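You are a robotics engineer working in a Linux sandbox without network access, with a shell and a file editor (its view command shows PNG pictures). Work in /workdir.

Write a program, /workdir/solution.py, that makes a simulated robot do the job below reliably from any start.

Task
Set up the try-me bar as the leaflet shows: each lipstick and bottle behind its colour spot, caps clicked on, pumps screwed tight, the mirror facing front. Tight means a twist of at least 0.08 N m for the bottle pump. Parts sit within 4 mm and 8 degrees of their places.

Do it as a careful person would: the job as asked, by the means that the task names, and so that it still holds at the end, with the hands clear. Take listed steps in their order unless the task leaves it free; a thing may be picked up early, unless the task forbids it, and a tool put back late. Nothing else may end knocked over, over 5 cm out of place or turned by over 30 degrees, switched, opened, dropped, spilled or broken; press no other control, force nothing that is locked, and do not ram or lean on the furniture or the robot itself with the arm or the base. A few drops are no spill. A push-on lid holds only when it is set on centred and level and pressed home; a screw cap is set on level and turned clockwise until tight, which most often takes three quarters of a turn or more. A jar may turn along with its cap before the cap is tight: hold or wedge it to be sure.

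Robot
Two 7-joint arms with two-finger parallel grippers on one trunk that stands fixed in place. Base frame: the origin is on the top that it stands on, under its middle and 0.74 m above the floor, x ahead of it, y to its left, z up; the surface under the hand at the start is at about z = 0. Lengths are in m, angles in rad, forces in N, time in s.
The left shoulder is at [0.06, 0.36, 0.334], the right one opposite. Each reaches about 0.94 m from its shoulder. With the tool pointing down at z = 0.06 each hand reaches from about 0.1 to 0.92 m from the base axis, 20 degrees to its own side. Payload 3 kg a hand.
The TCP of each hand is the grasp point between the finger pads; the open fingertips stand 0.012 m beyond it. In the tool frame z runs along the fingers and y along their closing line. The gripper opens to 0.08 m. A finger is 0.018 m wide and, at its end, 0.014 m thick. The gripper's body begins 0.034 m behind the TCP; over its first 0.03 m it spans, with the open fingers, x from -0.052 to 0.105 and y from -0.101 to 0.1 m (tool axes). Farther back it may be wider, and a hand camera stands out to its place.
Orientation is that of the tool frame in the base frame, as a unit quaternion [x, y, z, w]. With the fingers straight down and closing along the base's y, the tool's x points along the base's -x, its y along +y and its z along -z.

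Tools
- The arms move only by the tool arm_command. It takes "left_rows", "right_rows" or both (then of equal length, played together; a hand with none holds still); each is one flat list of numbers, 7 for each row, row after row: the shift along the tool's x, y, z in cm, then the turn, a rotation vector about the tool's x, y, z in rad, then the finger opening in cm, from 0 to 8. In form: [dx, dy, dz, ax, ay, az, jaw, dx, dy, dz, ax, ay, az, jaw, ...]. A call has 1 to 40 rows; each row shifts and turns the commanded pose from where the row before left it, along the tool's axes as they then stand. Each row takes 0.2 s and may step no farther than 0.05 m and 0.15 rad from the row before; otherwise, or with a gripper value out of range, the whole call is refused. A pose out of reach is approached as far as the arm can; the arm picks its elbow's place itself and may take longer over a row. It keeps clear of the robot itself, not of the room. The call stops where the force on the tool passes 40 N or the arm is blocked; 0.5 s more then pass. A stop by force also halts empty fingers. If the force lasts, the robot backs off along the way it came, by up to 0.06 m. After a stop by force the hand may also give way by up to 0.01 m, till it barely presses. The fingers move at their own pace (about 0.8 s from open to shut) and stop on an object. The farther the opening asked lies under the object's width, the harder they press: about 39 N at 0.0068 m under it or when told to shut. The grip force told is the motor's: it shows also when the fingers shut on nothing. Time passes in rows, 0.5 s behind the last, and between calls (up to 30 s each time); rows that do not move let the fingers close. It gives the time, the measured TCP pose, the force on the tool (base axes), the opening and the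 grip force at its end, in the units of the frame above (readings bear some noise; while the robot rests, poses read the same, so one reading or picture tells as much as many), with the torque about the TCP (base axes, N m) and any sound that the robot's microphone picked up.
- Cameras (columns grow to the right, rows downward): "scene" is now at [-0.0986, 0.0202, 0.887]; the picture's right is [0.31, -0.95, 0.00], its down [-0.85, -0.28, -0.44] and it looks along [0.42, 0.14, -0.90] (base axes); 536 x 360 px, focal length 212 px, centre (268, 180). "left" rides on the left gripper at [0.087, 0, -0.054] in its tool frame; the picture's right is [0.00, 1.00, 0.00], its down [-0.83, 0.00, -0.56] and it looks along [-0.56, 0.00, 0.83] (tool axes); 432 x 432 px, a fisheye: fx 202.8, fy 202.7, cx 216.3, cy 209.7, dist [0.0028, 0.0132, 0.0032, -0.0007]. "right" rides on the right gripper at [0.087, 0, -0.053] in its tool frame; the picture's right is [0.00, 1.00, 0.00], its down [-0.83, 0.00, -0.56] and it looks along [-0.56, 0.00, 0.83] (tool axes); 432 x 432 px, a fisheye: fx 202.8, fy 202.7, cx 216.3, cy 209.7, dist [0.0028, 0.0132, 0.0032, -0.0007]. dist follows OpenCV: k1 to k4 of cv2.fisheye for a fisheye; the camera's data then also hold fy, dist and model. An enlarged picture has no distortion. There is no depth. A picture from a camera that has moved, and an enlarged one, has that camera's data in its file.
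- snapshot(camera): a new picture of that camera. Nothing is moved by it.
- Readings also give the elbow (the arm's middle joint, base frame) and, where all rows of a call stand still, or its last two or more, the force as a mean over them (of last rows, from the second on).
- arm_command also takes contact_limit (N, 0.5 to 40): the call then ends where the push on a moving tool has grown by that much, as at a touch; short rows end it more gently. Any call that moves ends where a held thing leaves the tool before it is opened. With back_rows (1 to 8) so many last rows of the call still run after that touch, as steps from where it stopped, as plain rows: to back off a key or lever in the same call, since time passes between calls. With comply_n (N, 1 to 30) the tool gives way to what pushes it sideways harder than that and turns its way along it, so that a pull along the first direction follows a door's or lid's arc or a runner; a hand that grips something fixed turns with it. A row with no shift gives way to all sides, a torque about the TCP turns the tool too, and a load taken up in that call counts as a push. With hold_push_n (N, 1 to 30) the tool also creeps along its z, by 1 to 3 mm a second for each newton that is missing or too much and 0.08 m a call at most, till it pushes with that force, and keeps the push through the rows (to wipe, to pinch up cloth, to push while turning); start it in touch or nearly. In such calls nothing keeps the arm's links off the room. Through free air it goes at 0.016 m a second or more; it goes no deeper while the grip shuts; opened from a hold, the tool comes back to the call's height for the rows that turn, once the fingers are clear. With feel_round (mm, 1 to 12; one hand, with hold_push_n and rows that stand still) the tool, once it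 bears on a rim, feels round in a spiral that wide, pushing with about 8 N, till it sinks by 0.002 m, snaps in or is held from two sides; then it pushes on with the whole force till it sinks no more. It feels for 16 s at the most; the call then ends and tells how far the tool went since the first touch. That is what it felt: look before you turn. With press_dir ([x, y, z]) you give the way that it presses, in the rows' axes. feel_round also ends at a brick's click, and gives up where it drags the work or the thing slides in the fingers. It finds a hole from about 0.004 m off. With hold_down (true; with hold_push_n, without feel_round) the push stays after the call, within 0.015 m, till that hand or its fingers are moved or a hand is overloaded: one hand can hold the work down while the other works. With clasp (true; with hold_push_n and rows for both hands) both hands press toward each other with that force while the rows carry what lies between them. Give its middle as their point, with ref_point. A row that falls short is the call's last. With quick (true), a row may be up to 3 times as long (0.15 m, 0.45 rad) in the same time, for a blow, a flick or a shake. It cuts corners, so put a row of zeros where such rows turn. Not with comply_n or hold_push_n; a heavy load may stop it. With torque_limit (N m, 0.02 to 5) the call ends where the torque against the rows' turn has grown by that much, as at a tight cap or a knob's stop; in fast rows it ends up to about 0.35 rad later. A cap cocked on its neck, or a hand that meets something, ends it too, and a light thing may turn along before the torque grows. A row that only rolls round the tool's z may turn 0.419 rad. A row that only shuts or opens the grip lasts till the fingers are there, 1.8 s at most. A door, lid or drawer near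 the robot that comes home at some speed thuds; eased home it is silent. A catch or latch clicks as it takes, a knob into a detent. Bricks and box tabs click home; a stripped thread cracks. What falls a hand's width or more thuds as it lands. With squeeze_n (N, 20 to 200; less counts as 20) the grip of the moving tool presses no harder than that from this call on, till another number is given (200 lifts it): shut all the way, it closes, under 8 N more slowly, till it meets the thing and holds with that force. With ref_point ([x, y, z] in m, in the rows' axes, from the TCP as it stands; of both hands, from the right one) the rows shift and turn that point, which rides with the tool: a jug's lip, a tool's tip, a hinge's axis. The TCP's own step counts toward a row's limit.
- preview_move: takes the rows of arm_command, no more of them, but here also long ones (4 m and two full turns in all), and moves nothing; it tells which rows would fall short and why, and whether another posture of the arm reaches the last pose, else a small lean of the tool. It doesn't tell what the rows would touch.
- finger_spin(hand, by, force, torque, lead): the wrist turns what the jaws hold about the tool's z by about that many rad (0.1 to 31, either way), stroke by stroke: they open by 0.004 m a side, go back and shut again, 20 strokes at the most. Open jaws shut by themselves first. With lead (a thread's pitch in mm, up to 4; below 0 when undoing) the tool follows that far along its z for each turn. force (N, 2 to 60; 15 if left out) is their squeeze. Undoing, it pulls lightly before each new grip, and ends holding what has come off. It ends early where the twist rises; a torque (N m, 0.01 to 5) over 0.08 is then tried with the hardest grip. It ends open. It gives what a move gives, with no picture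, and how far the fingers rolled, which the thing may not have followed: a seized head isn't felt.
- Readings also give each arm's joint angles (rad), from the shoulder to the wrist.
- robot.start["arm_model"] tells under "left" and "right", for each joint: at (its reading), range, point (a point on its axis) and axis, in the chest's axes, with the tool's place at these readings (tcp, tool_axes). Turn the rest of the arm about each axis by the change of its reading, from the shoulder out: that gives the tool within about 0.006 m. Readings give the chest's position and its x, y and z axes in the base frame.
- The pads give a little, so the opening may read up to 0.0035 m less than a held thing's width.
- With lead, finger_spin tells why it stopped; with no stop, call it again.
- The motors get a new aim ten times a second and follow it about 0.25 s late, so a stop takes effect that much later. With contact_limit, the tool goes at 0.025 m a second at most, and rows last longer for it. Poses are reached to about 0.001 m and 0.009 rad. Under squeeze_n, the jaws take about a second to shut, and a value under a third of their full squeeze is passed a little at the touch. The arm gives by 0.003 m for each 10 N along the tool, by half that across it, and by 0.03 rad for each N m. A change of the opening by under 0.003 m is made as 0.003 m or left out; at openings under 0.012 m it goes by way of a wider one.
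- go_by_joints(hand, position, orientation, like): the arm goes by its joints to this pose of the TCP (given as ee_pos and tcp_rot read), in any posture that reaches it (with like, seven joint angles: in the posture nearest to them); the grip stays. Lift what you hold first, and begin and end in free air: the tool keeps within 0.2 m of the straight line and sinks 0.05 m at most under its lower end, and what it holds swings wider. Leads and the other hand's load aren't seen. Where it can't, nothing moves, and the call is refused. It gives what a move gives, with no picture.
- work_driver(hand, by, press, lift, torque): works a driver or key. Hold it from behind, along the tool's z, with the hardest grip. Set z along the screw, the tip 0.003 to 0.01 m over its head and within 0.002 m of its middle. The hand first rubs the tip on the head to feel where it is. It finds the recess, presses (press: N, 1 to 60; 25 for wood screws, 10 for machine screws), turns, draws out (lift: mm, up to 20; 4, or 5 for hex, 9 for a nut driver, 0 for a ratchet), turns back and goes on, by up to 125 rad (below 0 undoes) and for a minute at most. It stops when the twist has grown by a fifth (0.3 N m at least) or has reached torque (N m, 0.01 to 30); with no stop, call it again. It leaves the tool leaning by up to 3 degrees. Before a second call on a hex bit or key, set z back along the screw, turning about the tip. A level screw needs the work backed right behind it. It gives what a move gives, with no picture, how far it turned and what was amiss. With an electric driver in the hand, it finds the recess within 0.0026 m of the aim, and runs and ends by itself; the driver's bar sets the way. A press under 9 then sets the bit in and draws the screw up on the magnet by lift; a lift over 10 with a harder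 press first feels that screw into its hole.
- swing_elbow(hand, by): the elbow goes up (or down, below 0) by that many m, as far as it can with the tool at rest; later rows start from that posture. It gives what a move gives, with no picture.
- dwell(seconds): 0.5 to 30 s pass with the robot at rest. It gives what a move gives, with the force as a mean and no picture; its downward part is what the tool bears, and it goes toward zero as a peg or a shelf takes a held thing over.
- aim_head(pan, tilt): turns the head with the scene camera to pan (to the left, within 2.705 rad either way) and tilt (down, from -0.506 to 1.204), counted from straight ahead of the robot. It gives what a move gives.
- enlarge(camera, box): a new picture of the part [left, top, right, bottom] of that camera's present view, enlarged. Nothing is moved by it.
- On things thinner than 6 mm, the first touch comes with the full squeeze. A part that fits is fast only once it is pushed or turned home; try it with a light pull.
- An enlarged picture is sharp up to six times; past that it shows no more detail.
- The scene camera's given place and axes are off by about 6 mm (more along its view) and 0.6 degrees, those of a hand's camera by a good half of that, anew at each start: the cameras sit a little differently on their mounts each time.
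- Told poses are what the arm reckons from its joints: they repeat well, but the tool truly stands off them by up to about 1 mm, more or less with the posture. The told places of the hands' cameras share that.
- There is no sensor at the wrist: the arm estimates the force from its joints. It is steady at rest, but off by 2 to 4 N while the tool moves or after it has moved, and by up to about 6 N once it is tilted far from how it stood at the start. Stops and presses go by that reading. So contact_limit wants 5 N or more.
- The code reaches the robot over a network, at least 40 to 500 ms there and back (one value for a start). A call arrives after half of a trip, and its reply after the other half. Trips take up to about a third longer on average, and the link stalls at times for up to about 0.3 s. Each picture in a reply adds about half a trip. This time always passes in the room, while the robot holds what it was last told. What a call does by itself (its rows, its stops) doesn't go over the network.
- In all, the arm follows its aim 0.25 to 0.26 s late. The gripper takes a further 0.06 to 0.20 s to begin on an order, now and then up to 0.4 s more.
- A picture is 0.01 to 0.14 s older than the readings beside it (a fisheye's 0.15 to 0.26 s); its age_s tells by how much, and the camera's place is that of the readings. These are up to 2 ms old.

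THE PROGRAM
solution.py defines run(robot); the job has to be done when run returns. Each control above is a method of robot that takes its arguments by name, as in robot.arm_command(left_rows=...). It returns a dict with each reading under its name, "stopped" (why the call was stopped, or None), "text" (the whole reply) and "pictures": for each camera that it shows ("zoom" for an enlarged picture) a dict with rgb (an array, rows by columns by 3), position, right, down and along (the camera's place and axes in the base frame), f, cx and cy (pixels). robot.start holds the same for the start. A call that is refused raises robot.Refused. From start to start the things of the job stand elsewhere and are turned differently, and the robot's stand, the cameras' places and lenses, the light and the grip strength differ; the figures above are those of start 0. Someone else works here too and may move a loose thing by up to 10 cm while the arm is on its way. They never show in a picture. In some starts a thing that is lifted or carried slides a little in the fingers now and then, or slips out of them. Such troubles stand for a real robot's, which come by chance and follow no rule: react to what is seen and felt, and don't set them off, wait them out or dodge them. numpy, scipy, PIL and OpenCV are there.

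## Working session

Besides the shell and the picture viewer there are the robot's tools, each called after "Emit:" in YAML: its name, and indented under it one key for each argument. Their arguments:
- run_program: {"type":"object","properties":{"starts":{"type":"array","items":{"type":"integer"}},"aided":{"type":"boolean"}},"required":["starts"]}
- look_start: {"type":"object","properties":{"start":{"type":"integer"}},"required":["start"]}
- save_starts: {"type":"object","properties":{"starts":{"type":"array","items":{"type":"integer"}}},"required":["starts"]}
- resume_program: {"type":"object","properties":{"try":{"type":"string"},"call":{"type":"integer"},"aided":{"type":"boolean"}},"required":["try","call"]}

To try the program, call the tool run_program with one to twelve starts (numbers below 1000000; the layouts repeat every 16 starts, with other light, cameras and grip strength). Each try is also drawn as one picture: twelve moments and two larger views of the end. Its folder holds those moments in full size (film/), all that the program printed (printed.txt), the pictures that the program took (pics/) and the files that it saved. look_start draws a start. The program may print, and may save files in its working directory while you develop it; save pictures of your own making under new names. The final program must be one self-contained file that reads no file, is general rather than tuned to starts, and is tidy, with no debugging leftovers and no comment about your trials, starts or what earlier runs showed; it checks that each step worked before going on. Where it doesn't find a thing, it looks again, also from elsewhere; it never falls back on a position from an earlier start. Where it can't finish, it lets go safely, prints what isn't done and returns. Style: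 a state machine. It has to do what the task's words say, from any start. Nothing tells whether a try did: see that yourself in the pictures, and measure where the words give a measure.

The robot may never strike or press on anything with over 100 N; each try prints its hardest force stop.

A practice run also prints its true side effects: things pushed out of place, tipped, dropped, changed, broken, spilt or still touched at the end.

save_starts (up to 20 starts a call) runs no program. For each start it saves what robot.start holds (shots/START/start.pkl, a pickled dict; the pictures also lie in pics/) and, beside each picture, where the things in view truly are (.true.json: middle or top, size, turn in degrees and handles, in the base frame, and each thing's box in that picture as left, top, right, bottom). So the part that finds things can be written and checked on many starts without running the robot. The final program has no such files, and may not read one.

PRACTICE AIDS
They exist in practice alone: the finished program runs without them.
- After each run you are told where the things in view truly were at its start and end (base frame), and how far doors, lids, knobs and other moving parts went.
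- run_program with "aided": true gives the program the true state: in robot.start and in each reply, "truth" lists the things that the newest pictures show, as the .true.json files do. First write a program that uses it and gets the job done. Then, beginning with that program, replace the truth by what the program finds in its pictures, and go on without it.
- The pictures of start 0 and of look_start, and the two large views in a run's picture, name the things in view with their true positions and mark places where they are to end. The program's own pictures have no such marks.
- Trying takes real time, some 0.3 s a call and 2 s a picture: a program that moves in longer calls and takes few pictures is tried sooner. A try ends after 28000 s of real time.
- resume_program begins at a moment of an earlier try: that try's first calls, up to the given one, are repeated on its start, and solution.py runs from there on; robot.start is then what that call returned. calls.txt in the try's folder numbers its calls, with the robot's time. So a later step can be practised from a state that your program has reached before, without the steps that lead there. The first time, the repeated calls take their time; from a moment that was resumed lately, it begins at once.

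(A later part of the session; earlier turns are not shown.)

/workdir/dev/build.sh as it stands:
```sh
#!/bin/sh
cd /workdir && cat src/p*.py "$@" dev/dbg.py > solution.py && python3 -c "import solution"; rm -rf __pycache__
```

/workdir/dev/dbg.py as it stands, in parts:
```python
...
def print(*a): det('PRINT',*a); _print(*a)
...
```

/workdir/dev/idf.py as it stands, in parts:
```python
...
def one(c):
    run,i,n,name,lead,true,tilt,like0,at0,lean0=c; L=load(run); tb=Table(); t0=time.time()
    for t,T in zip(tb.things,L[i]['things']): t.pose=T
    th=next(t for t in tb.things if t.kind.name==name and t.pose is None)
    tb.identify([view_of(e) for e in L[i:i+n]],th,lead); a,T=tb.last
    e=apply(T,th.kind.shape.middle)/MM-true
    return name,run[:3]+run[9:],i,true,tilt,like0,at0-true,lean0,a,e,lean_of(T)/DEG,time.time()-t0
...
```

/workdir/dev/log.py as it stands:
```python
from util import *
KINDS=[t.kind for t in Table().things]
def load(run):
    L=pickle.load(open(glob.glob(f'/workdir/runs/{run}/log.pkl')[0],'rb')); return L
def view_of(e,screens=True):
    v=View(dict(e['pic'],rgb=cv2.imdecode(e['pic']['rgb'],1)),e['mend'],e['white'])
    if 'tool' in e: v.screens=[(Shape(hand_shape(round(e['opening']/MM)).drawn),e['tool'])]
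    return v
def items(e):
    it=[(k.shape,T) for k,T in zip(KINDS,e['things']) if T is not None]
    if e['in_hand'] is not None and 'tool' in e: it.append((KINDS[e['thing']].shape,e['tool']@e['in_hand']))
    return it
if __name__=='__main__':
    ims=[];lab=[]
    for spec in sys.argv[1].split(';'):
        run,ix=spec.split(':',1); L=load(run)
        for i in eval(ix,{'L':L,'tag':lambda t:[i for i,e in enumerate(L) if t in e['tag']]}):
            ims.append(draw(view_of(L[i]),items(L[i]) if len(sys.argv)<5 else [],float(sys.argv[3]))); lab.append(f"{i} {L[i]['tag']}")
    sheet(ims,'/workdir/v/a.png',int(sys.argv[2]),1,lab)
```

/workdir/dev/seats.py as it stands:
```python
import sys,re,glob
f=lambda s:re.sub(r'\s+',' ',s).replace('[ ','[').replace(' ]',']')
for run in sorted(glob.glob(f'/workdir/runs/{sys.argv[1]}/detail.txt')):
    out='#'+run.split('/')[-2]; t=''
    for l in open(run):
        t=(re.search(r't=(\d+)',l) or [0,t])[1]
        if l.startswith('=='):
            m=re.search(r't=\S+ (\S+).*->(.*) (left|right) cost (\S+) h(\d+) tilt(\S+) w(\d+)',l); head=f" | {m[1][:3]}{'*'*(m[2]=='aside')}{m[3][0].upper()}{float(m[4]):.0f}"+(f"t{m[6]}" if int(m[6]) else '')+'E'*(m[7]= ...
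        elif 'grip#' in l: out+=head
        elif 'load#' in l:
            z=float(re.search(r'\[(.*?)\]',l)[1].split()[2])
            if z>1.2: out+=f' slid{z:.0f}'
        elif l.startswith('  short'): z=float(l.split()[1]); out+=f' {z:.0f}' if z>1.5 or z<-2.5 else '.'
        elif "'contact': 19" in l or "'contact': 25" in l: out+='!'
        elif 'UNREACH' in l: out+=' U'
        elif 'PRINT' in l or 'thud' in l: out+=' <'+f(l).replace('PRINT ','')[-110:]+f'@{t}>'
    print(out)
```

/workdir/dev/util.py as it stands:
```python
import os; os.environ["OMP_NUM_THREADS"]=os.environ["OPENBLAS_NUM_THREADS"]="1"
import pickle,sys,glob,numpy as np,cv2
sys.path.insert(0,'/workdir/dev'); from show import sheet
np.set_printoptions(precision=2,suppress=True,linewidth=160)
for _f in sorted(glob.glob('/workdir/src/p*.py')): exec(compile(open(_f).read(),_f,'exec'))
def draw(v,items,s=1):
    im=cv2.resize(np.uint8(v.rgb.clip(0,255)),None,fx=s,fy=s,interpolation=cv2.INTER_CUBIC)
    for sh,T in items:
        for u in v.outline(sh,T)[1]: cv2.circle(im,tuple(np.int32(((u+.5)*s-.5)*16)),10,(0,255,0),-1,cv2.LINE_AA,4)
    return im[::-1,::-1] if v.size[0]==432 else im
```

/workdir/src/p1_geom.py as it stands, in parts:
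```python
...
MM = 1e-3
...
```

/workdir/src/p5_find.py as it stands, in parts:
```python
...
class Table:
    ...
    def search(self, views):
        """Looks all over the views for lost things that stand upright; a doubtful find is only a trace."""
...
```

```bash
cd /workdir/dev; cat > i4.py <<'EOF'
from idf import *
def neg(pats):
    out=[]
    for d in sorted(f for p in pats for f in glob.glob(f'/workdir/runs/{p}/detail.txt')):
        run=d.split('/')[-2]; seen=set()
        for l in open(d):
            m=re.search(r'round#(\d+)\+(\d) (.*?) lead \[(.*?)\] like (\S+)',l)
            if m and float(m[5])<.37:
                lead=np.array(m[4].split(),float); key=(m[3],*np.round(lead[:2]/40))
                if key not in seen: seen.add(key); out.append((run,int(m[1]),int(m[2]),m[3],lead*MM,np.zeros(3),0,float(m[5]),lead,0))
    return out
if __name__=='__main__':
    import multiprocessing as mp
    cv2.setNumThreads(1); cs=neg(['023*','024*','025*','028*']); print(len(cs))
    for name,run,i,true,tilt,l0,e0,n0,a,e,n,dt in mp.Pool(2).imap(one,cs,1): print(f'{name[:6]} {run}#{i} lead {np.int32(e0)} was {l0:.2f} now {a:.2f} {np.int32(e)}/{n:.0f}',flush=True)
EOF
sed -i 's/a,T=tb.last$/a,T=tb.last; T=np.eye(4) if T is None else T/' idf.py; timeout 500 python3 i4.py
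```

```text
32
cap 02316#37 lead [250 -14   4] was 0.35 now 0.50 [248 -24  20]/0
cap 02316#41 lead [290  80  82] was 0.05 now 0.01 [265  72  70]/140
cap 02316#45 lead [ 560 -580   70] was 0.06 now 0.05 [ 571 -605   52]/90
swab p 02432#102 lead [ 543 -240   18] was 0.26 now 0.58 [ 542 -225   18]/90
cap 02432#162 lead [255 -19   4] was 0.35 now 0.19 [246 -27  21]/6
cap 02432#166 lead [300  75  82] was 0.04 now 0.01 [271  70  70]/135
cap 02432#170 lead [275 -84  52] was 0.08 now 0.05 [253 -46  38]/58
cap 02432#174 lead [250 -30  20] was 0.34 now 0.55 [247 -27  20]/0
pump 02435#92 lead [370  85  82] was 0.16 now 0.51 [388  97  73]/1
pump 02435#96 lead [335   5   4] was 0.00 now 0.00 [ 0  0 -4]/0
pump 02435#100 lead [387  97  73] was 0.23 now 0.43 [387  97  72]/1
cap 02436#282 lead [225 110  70] was 0.05 now 0.06 [234  66  88]/49
cap 02436#286 lead [200  35   4] was 0.33 now 0.52 [199  26  20]/0
cap 02436#290 lead [188  17  20] was 0.30 now 0.55 [199  26  20]/0
mirror 025109#160 lead [ 515 -509   64] was 0.04 now 0.04 [ 516 -636   73]/120
mirror 025109#165 lead [355  -4  34] was 0.09 now 0.08 [287  31 103]/32
mirror 025109#169 lead [355  24  72] was 0.10 now 0.07 [277  57 107]/179
mirror 025109#305 lead [290  25  22] was 0.07 now 0.08 [270 101  47]/90
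petal  025110#171 lead [345 -19  40] was 0.27 now 0.23 [338 -23  31]/122
petal  025110#175 lead [338 -14  51] was 0.27 now 0.29 [337 -23  31]/122
cap 025110#183 lead [ 555 -554   82] was 0.09 now 0.04 [ 585 -585   81]/59
cap 025110#187 lead [ 430 -365   20] was 0.00 now 0.00 [ 0  0 20]/0
mirror 02859#103 lead [410 185  76] was 0.03 now 0.05 [336 319  87]/61
mirror 02859#120 lead [275  -9  34] was 0.05 now 0.06 [409 114  40]/75
mirror 02859#124 lead [290 105  46] was 0.09 now 0.09 [285 264  81]/47
mirror 02859#157 lead [295 100  34] was 0.07 now 0.04 [314 228  86]/74
mirror 02859#178 lead [390  95  22] was 0.06 now 0.06 [350  58  69]/105
mirror 02861#74 lead [250  40  34] was 0.03 now 0.03 [246 207  44]/75
mirror 02861#78 lead [ 520 -514   64] was 0.08 now 0.07 [ 511 -586   57]/91
mirror 02861#95 lead [255 170  28] was 0.04 now 0.06 [251  25  64]/89
mirror 02861#117 lead [ 540 -504   64] was 0.08 now 0.11 [ 535 -690   83]/92
mirror 02861#159 lead [265 165  40] was 0.03 now 0.07 [249  98  61]/106
```

```bash
cd /workdir; cp -r src dev/old/src_029; dev/build.sh
```

```text
(no output)
```

Emit:
run_program:
  starts: [112,113,114,115,118,119,121,125,126]

```text
start 112: the program ran to its end; ended at 1373 s after 631 calls; force stops 0; side effects: none; picture: runs/029_start112/film.png
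truly, at the start (base frame, m): try-me bar middle [0.369, 0.036, 0.016], turned -95.0 degrees; ruby tester lipstick middle [0.454, 0.269, 0.035], turned -114.0 degrees; coral tester lipstick middle [0.334, 0.216, 0.035], turned -17.0 degrees; petal tester lipstick middle [0.386, 0.258, 0.035], turned -124.0 degrees; plum tester lipstick middle [0.253, 0.235, 0.035], turned -99.0 degrees; buff tester bottle middle [0.543, -0.147, 0.037], turned -104.0 degrees; pecan tester bottle middle [0.318, -0.178, 0.037], turned 139.0 degrees; tester mirror middle [0.416, 0.469, 0.067], turned -95.0 degrees; swab pot middle [0.607, -0.157, 0.039], turned 51.0 degrees; lipstick cap middle [0.248, 0.11, 0.021], turned 140.0 degrees; lipstick cap middle [0.215, 0.054, 0.021], turned 85.0 degrees; lipstick cap middle [0.25, -0.031, 0.021], turned 82.0 degrees; bottle pump middle [0.185, -0.155, 0.052], turned -52.0 degrees; bottle pump middle [0.224, -0.206, 0.052], turned -52.0 degrees; try-me bar leaflet middle [0.589, 0.127, 0.133], turned -90.0 degrees; mirror rest middle [0.413, 0.469, 0.011], turned -95.0 degrees
truly, at the end (base frame, m): try-me bar middle [0.369, 0.036, 0.016], turned -95.0 degrees; ruby tester lipstick middle [0.35, 0.137, 0.051], turned -95.0 degrees; coral tester lipstick middle [0.343, 0.071, 0.051], turned 85.0 degrees; petal tester lipstick middle [0.338, 0.006, 0.051], turned 175.0 degrees; plum tester lipstick middle [0.333, -0.06, 0.051], turned 85.0 degrees; buff tester bottle middle [0.418, 0.145, 0.047], turned -95.0 degrees; pecan tester bottle middle [0.413, 0.079, 0.047], turned -94.0 degrees; tester mirror middle [0.42, -0.004, 0.073], turned -95.0 degrees; swab pot middle [0.4, -0.079, 0.051], turned 31.0 degrees; lipstick cap middle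 [0.338, 0.006, 0.073], turned 132.0 degrees; lipstick cap middle [0.343, 0.071, 0.073], turned -129.0 degrees; lipstick cap middle [0.333, -0.06, 0.073], turned 65.0 degrees; lipstick cap middle [0.35, 0.137, 0.073], turned -52.0 degrees; bottle pump middle [0.413, 0.079, 0.068], turned 176.0 degrees; bottle pump middle [0.418, 0.145, 0.068], turned 26.0 degrees
The try-me bar is set up.

start 113: the program ran to its end; ended at 1388 s after 722 calls; force stops 0; side effects: none; picture: runs/029_start113/film.png
truly, at the start (base frame, m): try-me bar middle [0.366, 0.098, 0.016], turned -84.0 degrees; ruby tester lipstick middle [0.382, 0.364, 0.035], turned -84.0 degrees; coral tester lipstick middle [0.287, 0.307, 0.035], turned -119.0 degrees; petal tester lipstick middle [0.391, 0.298, 0.035], turned -73.0 degrees; plum tester lipstick middle [0.259, 0.361, 0.035], turned -73.0 degrees; buff tester bottle middle [0.354, -0.248, 0.037], turned -114.0 degrees; pecan tester bottle middle [0.389, -0.18, 0.037], turned -83.0 degrees; tester mirror middle [0.315, 0.497, 0.067], turned -121.0 degrees; swab pot middle [0.514, -0.15, 0.039], turned 26.0 degrees; lipstick cap middle [0.182, 0.128, 0.021], turned 80.0 degrees; lipstick cap middle [0.204, 0.047, 0.021], turned 81.0 degrees; lipstick cap middle [0.245, 0.03, 0.021], turned 93.0 degrees; lipstick cap middle [0.185, -0.014, 0.021], turned 86.0 degrees; bottle pump middle [0.203, -0.122, 0.052], turned -71.0 degrees; bottle pump middle [0.224, -0.182, 0.052], turned -71.0 degrees; try-me bar leaflet middle [0.595, 0.136, 0.133], turned -96.0 degrees
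truly, at the end (base frame, m): try-me bar middle [0.366, 0.098, 0.016], turned -84.0 degrees; ruby tester lipstick middle [0.328, 0.193, 0.051], turned -174.0 degrees; coral tester lipstick middle [0.336, 0.127, 0.051], turned 96.0 degrees; petal tester lipstick middle [0.342, 0.062, 0.051], turned 6.0 degrees; plum tester lipstick middle [0.35, -0.004, 0.051], turned -84.0 degrees; buff tester bottle middle [0.394, 0.214, 0.047], turned 7.0 degrees; pecan tester bottle middle [0.401, 0.148, 0.047], turned -83.0 degrees; tester mirror middle [0.422, 0.067, 0.073], turned -84.0 degrees; swab pot middle [0.418, -0.01, 0.051], turned -13.0 degrees; lipstick cap middle [0.328, 0.193, 0.073], turned 82.0 degrees; lipstick cap middle [0.35, -0.004, 0.073], turned -124.0 degrees; lipstick cap middle [0.342, 0.062, 0.073], turned 96.0 degrees; lipstick cap middle [0.336, 0.127, 0.073], turned -38.0 degrees; bottle pump middle [0.401, 0.148, 0.068], turned 35.0 degrees; bottle pump middle [0.394, 0.214, 0.068], turned 82.0 degrees; shipping label middle [0.22, 0.74, 0.075], turned -90.0 degrees
The try-me bar is set up.

start 114: the program ran to its end; ended at 1432 s after 658 calls; force stops 0; side effects: none; picture: runs/029_start114/film.png
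truly, at the start (base frame, m): try-me bar middle [0.367, 0.031, 0.016], turned -92.0 degrees; ruby tester lipstick middle [0.367, 0.223, 0.035], turned -55.0 degrees; coral tester lipstick middle [0.257, 0.253, 0.035], turned 59.0 degrees; petal tester lipstick middle [0.428, 0.292, 0.035], turned -92.0 degrees; plum tester lipstick middle [0.28, 0.316, 0.035], turned 85.0 degrees; buff tester bottle middle [0.431, -0.309, 0.037], turned -75.0 degrees; pecan tester bottle middle [0.386, -0.162, 0.037], turned -82.0 degrees; tester mirror middle [0.446, 0.419, 0.067], turned -121.0 degrees; swab pot middle [0.508, -0.233, 0.039], turned 117.0 degrees; lipstick cap middle [0.217, 0.064, 0.021], turned 76.0 degrees; lipstick cap middle [0.218, 0.018, 0.021], turned 88.0 degrees; lipstick cap middle [0.161, -0.02, 0.021], turned -48.0 degrees; bottle pump middle [0.279, -0.209, 0.052], turned -114.0 degrees; bottle pump middle [0.253, -0.267, 0.052], turned -114.0 degrees; try-me bar leaflet middle [0.586, 0.115, 0.133], turned -85.0 degrees; mirror rest middle [0.443, 0.421, 0.011], turned -121.0 degrees
truly, at the end (base frame, m): try-me bar middle [0.367, 0.031, 0.016], turned -92.0 degrees; ruby tester lipstick middle [0.343, 0.131, 0.051], turned 178.0 degrees; coral tester lipstick middle [0.34, 0.065, 0.051], turned -92.0 degrees; petal tester lipstick middle [0.338, -0.001, 0.051], turned -92.0 degrees; plum tester lipstick middle [0.335, -0.067, 0.051], turned -92.0 degrees; buff tester bottle middle [0.411, 0.142, 0.047], turned -90.0 degrees; pecan tester bottle middle [0.408, 0.076, 0.047], turned 89.0 degrees; tester mirror middle [0.417, -0.006, 0.073], turned -92.0 degrees; swab pot middle [0.402, -0.083, 0.051], turned 115.0 degrees; lipstick cap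 middle [0.343, 0.131, 0.073], turned -35.0 degrees; lipstick cap middle [0.338, -0.001, 0.073], turned 76.0 degrees; lipstick cap middle [0.34, 0.065, 0.073], turned 147.0 degrees; lipstick cap middle [0.335, -0.067, 0.073], turned 148.0 degrees; bottle pump middle [0.411, 0.142, 0.068], turned 31.0 degrees; bottle pump middle [0.408, 0.076, 0.068], turned -1.0 degrees
The try-me bar is set up.

start 115: the program ran to its end; ended at 1259 s after 650 calls; force stops 0; side effects: none; picture: runs/029_start115/film.png
truly, at the start (base frame, m): try-me bar middle [0.35, 0.051, 0.016], turned -87.0 degrees; ruby tester lipstick middle [0.242, 0.251, 0.035], turned -95.0 degrees; coral tester lipstick middle [0.2, 0.199, 0.035], turned -167.0 degrees; petal tester lipstick middle [0.291, 0.259, 0.035], turned 40.0 degrees; plum tester lipstick middle [0.274, 0.346, 0.035], turned -51.0 degrees; buff tester bottle middle [0.35, -0.312, 0.037], turned -110.0 degrees; pecan tester bottle middle [0.359, -0.146, 0.037], turned -80.0 degrees; tester mirror middle [0.392, 0.463, 0.067], turned -94.0 degrees; swab pot middle [0.544, -0.166, 0.039], turned 125.0 degrees; lipstick cap middle [0.143, 0.128, 0.021], turned 42.0 degrees; lipstick cap middle [0.216, 0.109, 0.021], turned 92.0 degrees; lipstick cap middle [0.183, 0.039, 0.021], turned 67.0 degrees; lipstick cap middle [0.203, -0.005, 0.021], turned 87.0 degrees; bottle pump middle [0.274, -0.15, 0.052], turned -87.0 degrees; bottle pump middle [0.278, -0.214, 0.052], turned -87.0 degrees; try-me bar leaflet middle [0.566, 0.129, 0.133], turned -88.0 degrees
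truly, at the end (base frame, m): try-me bar middle [0.35, 0.051, 0.016], turned -87.0 degrees; ruby tester lipstick middle [0.318, 0.149, 0.051], turned -177.0 degrees; coral tester lipstick middle [0.32, 0.083, 0.051], turned 92.0 degrees; petal tester lipstick middle [0.323, 0.017, 0.051], turned 3.0 degrees; plum tester lipstick middle [0.326, -0.049, 0.051], turned -87.0 degrees; buff tester bottle middle [0.384, 0.164, 0.047], turned -86.0 degrees; pecan tester bottle middle [0.387, 0.098, 0.047], turned 94.0 degrees; tester mirror middle [0.405, 0.016, 0.073], turned -87.0 degrees; swab pot middle [0.395, -0.06, 0.051], turned 68.0 degrees; lipstick cap middle [0.318, 0.149, 0.073], turned -44.0 degrees; lipstick cap middle [0.323, 0.017, 0.073], turned 93.0 degrees; lipstick cap middle [0.32, 0.083, 0.073], turned -129.0 degrees; lipstick cap middle [0.326, -0.049, 0.073], turned -47.0 degrees; bottle pump middle [0.384, 0.164, 0.068], turned 158.0 degrees; bottle pump middle [0.387, 0.098, 0.068], turned 155.0 degrees
The try-me bar is set up.

start 118: the program ran to its end; ended at 1373 s after 663 calls; force stops 0; side effects: none; picture: runs/029_start118/film.png
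truly, at the start (base frame, m): try-me bar middle [0.382, 0.073, 0.016], turned -78.0 degrees; ruby tester lipstick middle [0.482, 0.341, 0.035], turned -90.0 degrees; coral tester lipstick middle [0.302, 0.306, 0.035], turned -103.0 degrees; petal tester lipstick middle [0.355, 0.327, 0.035], turned -107.0 degrees; plum tester lipstick middle [0.229, 0.253, 0.035], turned -43.0 degrees; buff tester bottle middle [0.438, -0.183, 0.037], turned -11.0 degrees; pecan tester bottle middle [0.437, -0.122, 0.037], turned -82.0 degrees; tester mirror middle [0.393, 0.485, 0.067], turned -57.0 degrees; swab pot middle [0.556, -0.183, 0.039], turned 88.0 degrees; lipstick cap middle [0.193, 0.102, 0.021], turned 28.0 degrees; lipstick cap middle [0.216, 0.177, 0.021], turned 35.0 degrees; lipstick cap middle [0.238, 0.028, 0.021], turned 73.0 degrees; lipstick cap middle [0.146, 0.08, 0.021], turned -89.0 degrees; bottle pump middle [0.357, -0.185, 0.052], turned -96.0 degrees; bottle pump middle [0.35, -0.248, 0.052], turned -96.0 degrees; mirror rest middle [0.391, 0.484, 0.011], turned -57.0 degrees
truly, at the end (base frame, m): try-me bar middle [0.382, 0.073, 0.016], turned -78.0 degrees; ruby tester lipstick middle [0.334, 0.165, 0.051], turned -78.0 degrees; coral tester lipstick middle [0.348, 0.099, 0.051], turned 102.0 degrees; petal tester lipstick middle [0.361, 0.035, 0.051], turned 102.0 degrees; plum tester lipstick middle [0.375, -0.029, 0.051], turned -168.0 degrees; buff tester bottle middle [0.398, 0.191, 0.047], turned 103.0 degrees; pecan tester bottle middle [0.411, 0.127, 0.047], turned -167.0 degrees; tester mirror middle [0.438, 0.048, 0.073], turned -78.0 degrees; swab pot middle [0.444, -0.028, 0.051], turned 85.0 degrees; lipstick cap middle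 [0.361, 0.035, 0.073], turned -157.0 degrees; lipstick cap middle [0.348, 0.099, 0.073], turned 50.0 degrees; lipstick cap middle [0.375, -0.029, 0.073], turned -67.0 degrees; lipstick cap middle [0.334, 0.165, 0.073], turned -156.0 degrees; bottle pump middle [0.411, 0.127, 0.068], turned 178.0 degrees; bottle pump middle [0.398, 0.191, 0.068], turned -2.0 degrees
reach: the cap is not where it should be
The try-me bar is set up.

start 119: the program ran to its end; ended at 1339 s after 644 calls; force stops 0; side effects: none; picture: runs/029_start119/film.png
truly, at the start (base frame, m): try-me bar middle [0.36, -0.032, 0.016], turned -93.0 degrees; ruby tester lipstick middle [0.444, 0.254, 0.035], turned -82.0 degrees; coral tester lipstick middle [0.197, 0.046, 0.035], turned -88.0 degrees; petal tester lipstick middle [0.323, 0.151, 0.035], turned -119.0 degrees; plum tester lipstick middle [0.233, 0.241, 0.035], turned -39.0 degrees; buff tester bottle middle [0.41, -0.38, 0.037], turned -107.0 degrees; pecan tester bottle middle [0.415, -0.242, 0.037], turned -67.0 degrees; tester mirror middle [0.36, 0.324, 0.067], turned -113.0 degrees; swab pot middle [0.536, -0.282, 0.039], turned 107.0 degrees; lipstick cap middle [0.247, 0.054, 0.021], turned -89.0 degrees; lipstick cap middle [0.229, -0.031, 0.021], turned 72.0 degrees; lipstick cap middle [0.316, -0.223, 0.021], turned 68.0 degrees; lipstick cap middle [0.167, -0.128, 0.021], turned 70.0 degrees; bottle pump middle [0.332, -0.325, 0.052], turned -112.0 degrees; bottle pump middle [0.308, -0.384, 0.052], turned -112.0 degrees; try-me bar leaflet middle [0.582, -0.016, 0.133], turned -90.0 degrees
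truly, at the end (base frame, m): try-me bar middle [0.36, -0.032, 0.016], turned -93.0 degrees; ruby tester lipstick middle [0.338, 0.067, 0.051], turned -3.0 degrees; coral tester lipstick middle [0.335, 0.003, 0.051], turned 87.0 degrees; petal tester lipstick middle [0.331, -0.064, 0.051], turned -93.0 degrees; plum tester lipstick middle [0.327, -0.13, 0.051], turned 177.0 degrees; buff tester bottle middle [0.407, 0.077, 0.047], turned 178.0 degrees; pecan tester bottle middle [0.403, 0.011, 0.047], turned -92.0 degrees; tester mirror middle [0.41, -0.071, 0.073], turned -93.0 degrees; swab pot middle [0.394, -0.147, 0.051], turned 59.0 degrees; lipstick cap middle [0.338, 0.067, 0.073], turned -90.0 degrees; lipstick cap middle [0.331, -0.064, 0.073], turned 67.0 degrees; lipstick cap middle [0.327, -0.13, 0.073], turned 5.0 degrees; lipstick cap middle [0.335, 0.003, 0.073], turned -49.0 degrees; bottle pump middle [0.407, 0.077, 0.068], turned 154.0 degrees; bottle pump middle [0.403, 0.011, 0.068], turned -152.0 degrees
The try-me bar is set up.

start 121: the program ran to its end; ended at 1209 s after 615 calls; force stops 0; side effects: none; picture: runs/029_start121/film.png
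truly, at the start (base frame, m): try-me bar middle [0.348, -0.021, 0.016], turned -112.0 degrees; ruby tester lipstick middle [0.463, 0.182, 0.035], turned -105.0 degrees; coral tester lipstick middle [0.188, 0.167, 0.035], turned -126.0 degrees; petal tester lipstick middle [0.301, 0.236, 0.035], turned 13.0 degrees; plum tester lipstick middle [0.364, 0.215, 0.035], turned -58.0 degrees; buff tester bottle middle [0.441, -0.337, 0.037], turned -131.0 degrees; pecan tester bottle middle [0.356, -0.251, 0.037], turned -74.0 degrees; tester mirror middle [0.375, 0.389, 0.067], turned -82.0 degrees; swab pot middle [0.449, -0.241, 0.039], turned 87.0 degrees; lipstick cap middle [0.108, -0.036, 0.021], turned 66.0 degrees; lipstick cap middle [0.172, -0.093, 0.021], turned 99.0 degrees; lipstick cap middle [0.194, 0.033, 0.021], turned 169.0 degrees; lipstick cap middle [0.167, -0.015, 0.021], turned 136.0 degrees; bottle pump middle [0.283, -0.265, 0.052], turned -93.0 degrees; bottle pump middle [0.28, -0.329, 0.052], turned -93.0 degrees; try-me bar leaflet middle [0.592, -0.046, 0.133], turned -90.0 degrees
truly, at the end (base frame, m): try-me bar middle [0.348, -0.021, 0.016], turned -112.0 degrees; ruby tester lipstick middle [0.358, 0.081, 0.051], turned 68.0 degrees; coral tester lipstick middle [0.335, 0.02, 0.051], turned 68.0 degrees; petal tester lipstick middle [0.31, -0.041, 0.051], turned 158.0 degrees; plum tester lipstick middle [0.286, -0.102, 0.051], turned -112.0 degrees; buff tester bottle middle [0.427, 0.068, 0.047], turned -111.0 degrees; pecan tester bottle middle [0.402, 0.007, 0.047], turned -110.0 degrees; tester mirror middle [0.383, -0.073, 0.073], turned -112.0 degrees; swab pot middle [0.344, -0.14, 0.051], turned 66.0 degrees; lipstick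 cap middle [0.286, -0.102, 0.073], turned -51.0 degrees; lipstick cap middle [0.335, 0.02, 0.073], turned 137.0 degrees; lipstick cap middle [0.358, 0.081, 0.073], turned -63.0 degrees; lipstick cap middle [0.31, -0.041, 0.073], turned -53.0 degrees; bottle pump middle [0.427, 0.068, 0.068], turned 23.0 degrees; bottle pump middle [0.402, 0.007, 0.068], turned 24.0 degrees
The try-me bar is set up.

start 125: the program ran to its end; ended at 1364 s after 629 calls; force stops 0; side effects: none; picture: runs/029_start125/film.png
truly, at the start (base frame, m): try-me bar middle [0.305, 0.061, 0.016], turned -90.0 degrees; ruby tester lipstick middle [0.345, 0.367, 0.035], turned -94.0 degrees; coral tester lipstick middle [0.302, 0.312, 0.035], turned -129.0 degrees; petal tester lipstick middle [0.423, 0.26, 0.035], turned -86.0 degrees; plum tester lipstick middle [0.229, 0.271, 0.035], turned 61.0 degrees; buff tester bottle middle [0.36, -0.22, 0.037], turned -87.0 degrees; pecan tester bottle middle [0.427, -0.043, 0.037], turned -59.0 degrees; tester mirror middle [0.285, 0.478, 0.067], turned -80.0 degrees; swab pot middle [0.431, -0.157, 0.039], turned 110.0 degrees; lipstick cap middle [0.137, 0.096, 0.021], turned 89.0 degrees; lipstick cap middle [0.195, 0.194, 0.021], turned 75.0 degrees; lipstick cap middle [0.181, 0.085, 0.021], turned 75.0 degrees; lipstick cap middle [0.159, -0.009, 0.021], turned 70.0 degrees; bottle pump middle [0.259, -0.134, 0.052], turned -73.0 degrees; bottle pump middle [0.278, -0.196, 0.052], turned -73.0 degrees; mirror rest middle [0.282, 0.477, 0.011], turned -80.0 degrees
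truly, at the end (base frame, m): try-me bar middle [0.305, 0.061, 0.016], turned -90.0 degrees; ruby tester lipstick middle [0.277, 0.16, 0.051], turned 180.0 degrees; coral tester lipstick middle [0.277, 0.094, 0.051], turned 0.0 degrees; petal tester lipstick middle [0.277, 0.028, 0.051], turned -91.0 degrees; plum tester lipstick middle [0.277, -0.038, 0.051], turned 0.0 degrees; buff tester bottle middle [0.345, 0.172, 0.047], turned -89.0 degrees; pecan tester bottle middle [0.345, 0.107, 0.047], turned -90.0 degrees; tester mirror middle [0.357, 0.024, 0.073], turned -90.0 degrees; swab pot middle [0.344, -0.052, 0.051], turned 110.0 degrees; lipstick cap middle [0.277, 0.094, 0.073], turned -103.0 degrees; lipstick cap middle [0.277, 0.16, 0.073], turned -33.0 degrees; lipstick cap middle [0.277, -0.038, 0.073], turned 75.0 degrees; lipstick cap middle [0.277, 0.028, 0.073], turned -70.0 degrees; bottle pump middle [0.345, 0.107, 0.068], turned 166.0 degrees; bottle pump middle [0.345, 0.172, 0.068], turned 166.0 degrees; shipping label middle [0.17, 0.74, 0.075], turned -90.0 degrees
The try-me bar is set up.

start 126: the program ran to its end; ended at 2246 s after 969 calls; force stops 0; side effects: none; picture: runs/029_start126/film.png
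truly, at the start (base frame, m): try-me bar middle [0.367, 0.017, 0.016], turned -92.0 degrees; ruby tester lipstick middle [0.386, 0.346, 0.035], turned -88.0 degrees; coral tester lipstick middle [0.276, 0.275, 0.035], turned -138.0 degrees; petal tester lipstick middle [0.302, 0.2, 0.035], turned 51.0 degrees; plum tester lipstick middle [0.38, 0.261, 0.035], turned 74.0 degrees; buff tester bottle middle [0.412, -0.261, 0.037], turned -90.0 degrees; pecan tester bottle middle [0.394, -0.172, 0.037], turned -86.0 degrees; tester mirror middle [0.426, 0.443, 0.067], turned -94.0 degrees; swab pot middle [0.523, -0.137, 0.039], turned -84.0 degrees; lipstick cap middle [0.161, 0.082, 0.021], turned -74.0 degrees; lipstick cap middle [0.246, 0.085, 0.021], turned 62.0 degrees; lipstick cap middle [0.247, 0.033, 0.021], turned 74.0 degrees; lipstick cap middle [0.192, -0.063, 0.021], turned 114.0 degrees; bottle pump middle [0.323, -0.178, 0.052], turned -108.0 degrees; bottle pump middle [0.303, -0.239, 0.052], turned -108.0 degrees; try-me bar leaflet middle [0.611, 0.114, 0.133], turned -94.0 degrees
truly, at the end (base frame, m): try-me bar middle [0.367, 0.017, 0.016], turned -92.0 degrees; ruby tester lipstick middle [0.343, 0.117, 0.051], turned -2.0 degrees; coral tester lipstick middle [0.34, 0.051, 0.051], turned 89.0 degrees; petal tester lipstick middle [0.339, -0.014, 0.051], turned 178.0 degrees; plum tester lipstick middle [0.336, -0.081, 0.051], turned -92.0 degrees; buff tester bottle middle [0.411, 0.128, 0.047], turned 90.0 degrees; pecan tester bottle middle [0.409, 0.062, 0.047], turned 88.0 degrees; tester mirror middle [0.417, 0.443, 0.066], turned 86.0 degrees; swab pot middle [0.404, -0.096, 0.051], turned -101.0 degrees; lipstick cap middle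 [0.339, -0.014, 0.073], turned -153.0 degrees; lipstick cap middle [0.343, 0.117, 0.073], turned 57.0 degrees; lipstick cap middle [0.34, 0.051, 0.073], turned 115.0 degrees; lipstick cap middle [0.336, -0.081, 0.073], turned -99.0 degrees; bottle pump middle [0.409, 0.062, 0.068], turned -176.0 degrees; bottle pump middle [0.411, 0.128, 0.068], turned 136.0 degrees; shipping label middle [0.22, 0.69, 0.075], turned -90.0 degrees
seat: the mirror does not go down into its place
seat: the mirror does not go down into its place
approach: the mirror is no longer where it was
choose: the mirror is not in sight, or not in reach
choose: the mirror is not in sight, or not in reach
Not done: mirror
```

```bash
cd /workdir; python3 dev/seats.py "029*" | cut -c1-900; grep -n -A70 -m1 "mirror->" runs/029_start126/detail.txt | cut -c1-200
```

```text
#029_start112 | pecL1. | swa*R17t-12. | bufR10. | pumL9. | pumL9. | swaR0. | mirL3 slid3 -3 | petL2. | pluR8. | rubL12t-12. | corL13t-12. | capL7. | capL7. | capR7. | capL8. <The try-me bar is set up. @1352>
#029_start113 | pecR4. | buf*R17t36. | bufL3. | pumL9 slid2 5 5. | pumL9. | swaR0. | mirL6t-12 20 19 22 20 22 20 22. | petL8. | rubR13t-12. U U U U | corL15t24. U U | plu*L18t36. | pluL6 14. | capL8 15. | capL7 2 | capL8. | capR9. <The try-me bar is set up. @1369>
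#029_start114 | pecR0. | swa*R13. | bufR14t36. | pumL9. U U U U | pumL9. | swaR0. | mirL3 19. | petL1. U U U U | rubL10t12. U U U U | pluR15. | corR11t-12. | capL8. | capL7. | capR8. | capR9. <The try-me bar is set up. @1409>
#029_start115 | pecR1. | bufR32t24. | pumL8. | pumL9. | swaR0. | mirL3 20. U U U U U U | petR9. | rubR12t-12. | corR12t-12. | plu*L18t36. | pluL6. | capR7 15. | capL8.! | capR8. | capR10. <The try-me bar is set up. @1240>
#029_start118 | pecR2. | bufL9. | pumR8. | pumL9. | swaR0. | mirL3. | petL5t-12. | rubL7t-12. | corR11t-12. | pluR10. <reach: the cap is not where it should be @1041> | capR7.! | capR8. | capR8. | capR9. <The try-me bar is set up. @1353>
#029_start119 | pecR1. | bufR10. | pumL10. | pumR14t24. | swaR6t-12. | mirL4. | pluR4. | rubL6t-12. | corL12t12. | cap*L18. | petL19. | capL6. | capR7. | capL8. | capR9t12. <The try-me bar is set up. @1320>
#029_start121 | pecR3t12. | bufR10t12. U U U U | pumL9. | pumL10. | swaR0. | mirL4. | petR3. | pluL7. | corR11t-12. | rubL25. | capL7. | capL8. | capR8. | capL28t36 slid3. <The try-me bar is set up. @1188>
#029_start125 | pecL1. | bufL14t12. | pumL8. | pumL9. | swaR0. | mirL12t12E. | petL1. | rubR9t-12. U U | corR13t-12. U U | plu*L21t36 2 | pluL7 15 2 | capR8. U U | capL9. | capR10. U U U U | capR16. <The try-me bar is set up. @1343>
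101:== t=879.2 mirror->mirror left cost 2.8 h110 tilt-0 w6 at [422. 443.] cpu 2.3
102-  close#62 reach share 0.78 [-1.5  0.4 -0. ][ 0.2 -0.  -1.1]
103-    t=919.8 l {'contact': 6} p=[428.  440.9 112.3] F=[-0.9, -0.1, 2.3] o=15.7/0.1  
104-    t=927.2 l {'squeeze': 200} p=[427.6 441.3 113.6] F=[0.6, 0.8, 0.9] o=5.6/42.9  
105-  grip#63 [-3.1 -1.2 -0.2][ 0. -0. -0.]
106-  load#64 [0.2 0.1 0. ][ 0.2  0.  -0.2]
107-  bar#65 share 0.79 [-0.1  0.3  0. ][ 0.  -0.   0.1]
108-    t=940.9 l {'contact': 6} p=[418.1 -18.1 141.6] F=[-1.8, 2.2, 1.3] o=5.6/43.2 TOUCH 
109-    t=942.6 l {'contact': 9} p=[418.6 -18.  141.7] F=[-1.3, 0.1, 1.2] o=5.6/43.0 TOUCH 
110-  short 21.9
111-    t=947.1 l {'contact': 6} p=[418.6 -16.9 141.4] F=[-2.9, -0.4, 3.2] o=5.6/42.6 TOUCH 
112-    t=948.9 l {'contact': 9} p=[418.9 -16.5 141.3] F=[0.1, 1.6, 3.0] o=5.6/43.1 TOUCH 
113-  short 21.5
114-    t=956.7 l {'contact': 6} p=[418.7 -19.2 141.4] F=[-0.2, 1.2, 0.8] o=5.6/43.1 TOUCH 
115-    t=958.4 l {'contact': 9} p=[418.9 -19.7 141.2] F=[-1.5, 1.9, 1.9] o=5.6/42.9 TOUCH 
116-  short 21.4
117-    t=961.5 l {'contact': 6} p=[417.3 -16.7 141.5] F=[-1.8, 0.7, 1.4] o=5.6/43.3 TOUCH 
118-    t=963.3 l {'contact': 9} p=[417.5 -16.8 141.2] F=[-2.6, 1.7, 1.6] o=5.6/42.9 TOUCH 
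119-  short 21.4
120-    t=971.3 l {'contact': 6} p=[420.2 -17.8 141.3] F=[-0.9, 0.4, 1.7] o=5.6/43.1 TOUCH 
121-    t=973.1 l {'contact': 9} p=[420.4 -18.  141.2] F=[-1.9, 1.5, 1.5] o=5.6/43.0 TOUCH 
122-  short 21.4
123-    t=979.9 l {'contact': 6} p=[420.4 -17.3 141.3] F=[-1.9, 1.1, 0.1] o=5.6/43.3 TOUCH 
124-    t=981.6 l {'contact': 9} p=[420.5 -17.8 141.1] F=[-2.2, -0.5, 2.7] o=5.6/43.1 TOUCH 
125-  short 21.3
126-    t=987.2 l {'contact': 6} p=[417.7 -18.6 141. ] F=[-2.2, 0.8, 1.5] o=5.6/42.8 TOUCH 
127-    t=989.0 l {'contact': 9} p=[417.9 -19.  140.7] F=[-1.0, -0.5, 1.0] o=5.6/43.1 TOUCH 
128-  short 20.9
129-    t=995.8 l {'contact': 6} p=[417.8 -15.9 140.9] F=[-1.8, -0.5, 1.8] o=5.6/43.4 TOUCH 
130-    t=997.5 l {'contact': 9} p=[418.1 -16.2 140.9] F=[-2.1, 0.8, 2.0] o=5.6/42.7 TOUCH 
131-  short 21.1
132-    t=1005.5 l {'contact': 6} p=[419.  -20.  140.9] F=[-0.4, 1.4, 2.5] o=5.6/43.2 TOUCH 
133-    t=1007.2 l {'contact': 9} p=[419.3 -20.5 140.8] F=[-0.6, -0.2, 2.3] o=5.6/43.0 TOUCH 
134-  short 21.0
135-    t=1015.3 l {'contact': 6} p=[420.4 -16.1 141.3] F=[-2.1, 1.3, 1.6] o=5.6/43.3 TOUCH 
136-    t=1017.1 l {'contact': 9} p=[420.6 -15.9 141.1] F=[-1.6, -0.1, 1.8] o=5.6/42.9 TOUCH 
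137-  short 21.3
138-    t=1025.0 l {'contact': 6} p=[418.3 -20.3 140.9] F=[-2.3, 0.5, 0.5] o=5.6/43.5 TOUCH 
139-    t=1026.7 l {'contact': 9} p=[418.3 -20.6 140.9] F=[-1.0, 1.7, 2.5] o=5.6/42.9 TOUCH 
140-  short 21.1
141-PRINT seat: the mirror does not go down into its place
142-    t=1028.1 l {'squeeze': 200} p=[418.  -19.4 140.7] F=[-1.7, 0.8, 2.5] o=5.6/43.2  
143-  load#66 [0.  0.3 1.9][ 0. -0.  0.]
144-  bar#67 share 0.82 [-0.2  0.3  0. ][ 0. -0.  0.]
145-    t=1041.9 l {'contact': 6} p=[418.5 -18.1 140.7] F=[-2.3, 0.4, 0.7] o=5.6/42.5 TOUCH 
146-    t=1043.6 l {'contact': 9} p=[418.7 -18.2 140.7] F=[-1.8, -0.2, 2.3] o=5.6/42.7 TOUCH 
147-  short 19.0
148-    t=1051.9 l {'contact': 6} p=[418.5 -17.  140.6] F=[-1.0, 0.5, 2.3] o=5.6/43.0 TOUCH 
149-    t=1053.6 l {'contact': 9} p=[418.4 -17.2 140.5] F=[-3.1, -0.5, 1.7] o=5.6/42.9 TOUCH 
150-  short 18.8
151-    t=1061.5 l {'contact': 6} p=[418.6 -19.  140.9] F=[-1.1, -1.4, 0.9] o=5.6/42.8 TOUCH 
152-    t=1063.2 l {'contact': 9} p=[418.9 -19.5 140.5] F=[-2.7, -0.6, 1.7] o=5.6/42.8 TOUCH 
153-  short 18.8
154-    t=1070.0 l {'contact': 6} p=[417.2 -16.8 140.9] F=[-1.5, 1.2, 2.1] o=5.6/43.0 TOUCH 
155-    t=1071.9 l {'contact': 9} p=[417.4 -17.4 140.5] F=[-2.4, -0.3, 1.1] o=5.6/42.8 TOUCH 
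156-  short 18.8
157-    t=1077.6 l {'contact': 6} p=[418.9 -18.5 140.8] F=[-2.7, -0.1, 1.4] o=5.6/42.8 TOUCH 
158-    t=1079.3 l {'contact': 9} p=[419.2 -18.8 140.8] F=[-1.6, 0.7, 2.6] o=5.6/43.8 TOUCH 
159-  short 19.1
160-    t=1084.1 l {'contact': 6} p=[420.5 -17.4 140.7] F=[-1.3, 1.5, 3.6] o=5.6/43.2 TOUCH 
161-    t=1085.9 l {'contact': 9} p=[420.9 -17.7 140.7] F=[-2.0, 0.4, 2.7] o=5.6/43.0 TOUCH 
162-  short 19.0
163-    t=1094.1 l {'contact': 6} p=[416.8 -17.9 140.7] F=[-1.0, -0.9, 2.0] o=5.6/43.6 TOUCH 
164-    t=1095.9 l {'contact': 9} p=[417.3 -18.3 140.4] F=[-1.2, 0.6, 0.8] o=5.6/43.1 TOUCH 
165-  short 18.7
166-    t=1104.1 l {'contact': 6} p=[418.4 -15.8 140.5] F=[-2.4, 0.3, 2.3] o=5.6/43.5 TOUCH 
167-    t=1105.8 l {'contact': 9} p=[418.4 -16.1 140.4] F=[-1.1, 0.5, 2.0] o=5.6/42.9 TOUCH 
168-  short 18.7
169-    t=1109.5 l {'contact': 6} p=[418.3 -19.7 140.2] F=[-2.1, 1.2, 0.8] o=5.6/43.1 TOUCH 
170-    t=1111.2 l {'contact': 9} p=[418.6 -19.6 140.1] F=[-2.4, -1.1, 3.3] o=5.6/42.8 TOUCH 
171-  short 18.4Traceback (most recent call last):
  File "/workdir/dev/seats.py", line 8, in <module>
    m=re.search(r't=\S+ (\S+).*->(.*) (left|right) cost (\S+) h(\d+) tilt(\S+) w(\d+)',l); head=f" | {m[1][:3]}{'*'*(m[2]=='aside')}{m[3][0].upper()}{float(m[4]):.0f}"+(f"t{m[6]}" if int(m[6]) else '')+'E'*(m[7]=='70')
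                                                                                                      ~^^^
TypeError: 'NoneType' object is not subscriptable
```

```bash
cd /workdir; sed -n '172,400p' runs/029_start126/detail.txt | grep -v "contact\|short" | cut -c1-220 | head -50; cd dev; python3 log.py "029_start126:[62,63,64,65,66,67,68,69]" 4 0.8
```

```text
PRINT seat: the mirror does not go down into its place
    t=1127.7 l {'squeeze': 200} p=[417.6 -19.4 140.1] F=[0.2, 1.1, 1.3] o=5.6/43.1  
    t=1139.3 l {'squeeze': 200} p=[425.9 442.4 129.7] F=[-1.2, 0.5, 1.9] o=29.7/0.2  
  close#68 inspect share 0.35 [-4.3 -7.1  0.3][-2.5 -0.  -1. ]
== t=1141.2 mirror->mirror left cost 9.3 h110 tilt-0 w70 at [422. 434.] cpu 2.1
PRINT approach: the mirror is no longer where it was
    t=1159.5 l {'squeeze': 200} p=[422.1 434.2 279.9] F=[-1.3, 0.0, 1.3] o=79.8/0.0  
  seen#82 bar 0.88
  seen#82 swab pot 0.73
  seen#82 pump 0.65
  seen#82 pump 0.42
  seen#82 pump 0.69
  seen#82 pump 0.52
  seen#82 pecan bottle 0.73
  seen#82 buff bottle 0.74
  seen#82 mirror 0.34
survey t=1242.3 wall 0.735 bar[366  17] lea[517 119] pec[407  61] buf[409 127] rub[385 345] cor[274 275] pet[301 199] plu[379 260] pum[ 311 -208] pum[407  61] pum[409 127] mir LOST mir[422 443] swa[402 -96] cap[246  34] 
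  round#83+4 mirror lead [490 435   4] like 0.69 at [479.6 383.    3. ] lean 90 axis [-0.63 -0.78  0.  ] cpu 7
PRINT choose: the mirror is not in sight, or not in reach
  seen#99 bar 0.91
  seen#99 swab pot 0.60
  seen#99 pump 0.64
  seen#99 pump 0.49
  seen#99 pump 0.65
  seen#99 pump 0.55
  seen#99 pecan bottle 0.66
  seen#99 buff bottle 0.69
survey t=1391.8 wall 0.735 bar[366  17] lea[517 119] pec[407  61] buf[409 127] rub[385 345] cor[274 275] pet[301 199] plu[379 260] pum[ 311 -208] pum[407  61] pum[409 127] mir[518 431] mir[422 443] swa[402 -96] cap[246  
PRINT choose: the mirror is not in sight, or not in reach
  seen#111 bar 0.92
  seen#111 swab pot 0.74
  seen#111 pump 0.65
  seen#111 pump 0.45
  seen#111 pump 0.66
  seen#111 pump 0.50
  seen#111 pecan bottle 0.64
  seen#111 buff bottle 0.74
survey t=1490.7 wall 0.735 bar[366  17] lea[517 119] pec[407  61] buf[409 127] rub[385 345] cor[274 275] pet[301 199] plu[379 260] pum[ 311 -208] pum[407  61] pum[409 127] mir[518 431] mir[422 443] swa[402 -96] cap[246  
== t=1490.7 ruby lipstick->ruby lipstick left cost 6.9 h41 tilt-12 w20 at [385. 345.] cpu 6.6
  close#113 reach share 0.86 [ 0.6  0.  -0.1][0.5 0.  2.3]
    t=1539.5 l {'squeeze': 200} p=[384.9 346.   40.9] F=[-1.3, -0.6, 1.2] o=18.9/42.8  
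  grip#114 [-1.6 -0.9  0.2][ 0. -0.  0.]
  load#115 [ 1.9  0.2 -0.4][ 0. -0.  0.]
  bar#116 share 0.79 [-0.5 -0.5  0.1][0.1 0.  0.3]
    t=1559.3 l {'squeeze': 200} p=[341.5 116.7  57.2] F=[-0.8, 0.2, 0.4] o=44.1/0.1  
  seen#117 ruby lipstick 0.72
== t=1561.3 mirror->push left cost 40.5 h-10 tilt-60 w70 at [519. 431.] cpu 5.4 FALLEN 90 lean 0/0 to [515. 408.   3.]
  close#119 reach share 0.63 [1.1 1.  0. ][-0.  -0.   0.1]
  round#120+4 mirror lead [475 359   3] like 0.74 at [475.5 359.5   3. ] lean 90 axis [-0.64 -0.77 -0.  ] cpu 7
== t=1620.7 mirror->bed left cost 68.3 h98 tilt-74 w70 at [515. 407.] cpu 9.9 FALLEN 90 lean 16/16 to [422. 381.  25.]
```

View /workdir/v/a.png

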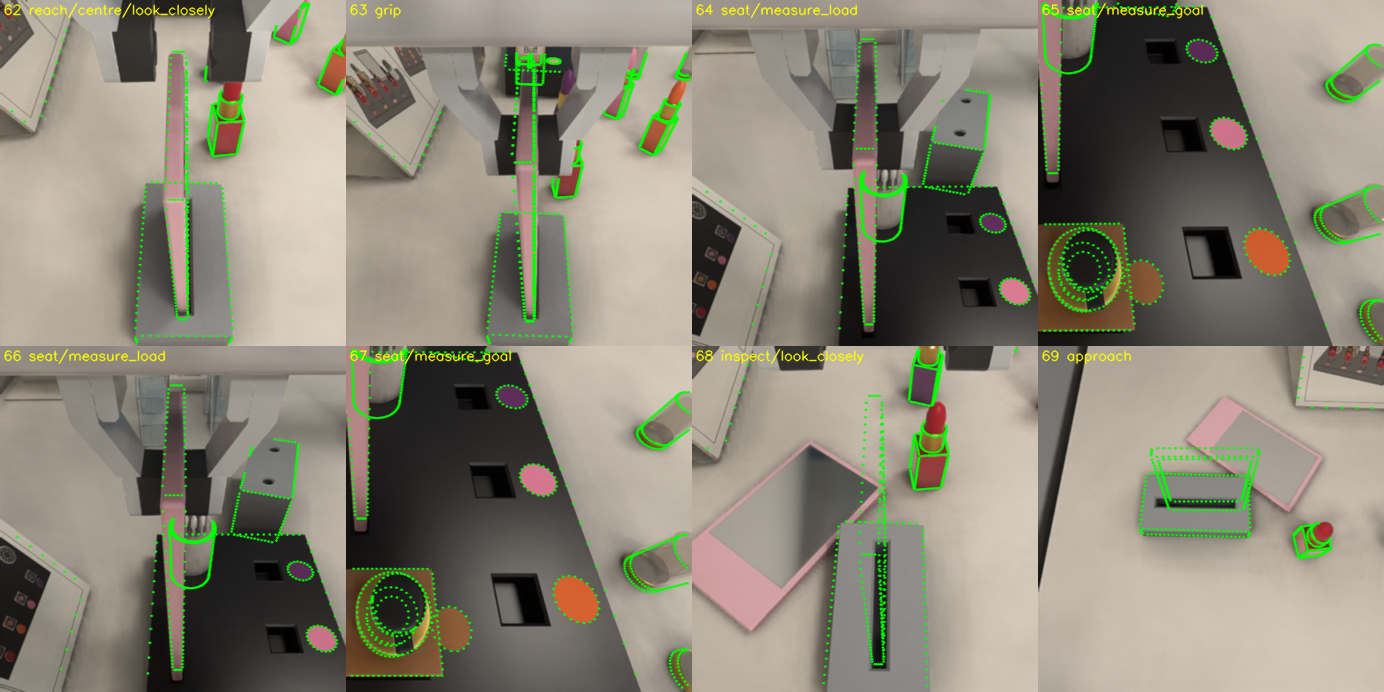

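```bash
cd /workdir; sed -i 's/ h(\\d+) tilt/ h(\\S+) tilt/' dev/seats.py; for r in "019*" "02[0-35]*"; do python3 dev/seats.py "$r" | grep -o "^#[0-9_a-z]*\|mir[LR][^|<]*" | tr '\n' ' '; echo; done; cd dev; cat > h1.py <<'EOF'
# collects the logged looks at the mirror before, at and after the grip
from pl import *
C=[]
for f in sorted(glob.glob('../runs/0[12]*/log.pkl')):
    run=f.split('/')[-2]
    if run[:3]<'018': continue
    try: L=load(run)
    except Exception: continue
    for i,e in enumerate(L):
        if e.get('kind')=='mirror' and e['tag']=='grip' and i+1<len(L) and 'measure_load' in L[i+1]['tag']:
            C.append((run,i,L[i-1],e,L[i+1]))
pickle.dump(C,open('cases/held_mirror.pk','wb')); print(len(C),sum('true' in c[4] for c in C))
EOF
python3 h1.py
```

```text
#021_start0 mirL2 19.  #021_start10 mirL3.  #021_start11 mirL13t24E.  #021_start12 mirL2.  #021_start13 mirL12t12E slid3 -3  #021_start14 mirL2.  #021_start15 mirL13t24E.  #021_start3 mirL2. U U U U U U  #021_start5 mirL2  mirL6t24.  #021_start6 mirL2.  #021_start7 mirL3.  #021_start9 mirL3.  #022_start16 #022_start17 mirL5t-12  #022_start18 mirL2  #022_start19 mirL2  #022_start20 mirL2  #022_start24 mirL9t36  #022_start25 #022_start30 mirL2  #023_start16 mirL3.  #025_start100 mirL3.  #025_start101 mirL3. U U U U  #025_start104 mirL10t36.  #025_start106 mirL4.  #025_start107 mirL13t24E slid2 -3  #025_start108 mirL3.  #025_start109 mirL12t12E  #025_start110 mirL3  mirL10 -3  mirL3.  #025_start111 mirL14t24E.  
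50 30
```

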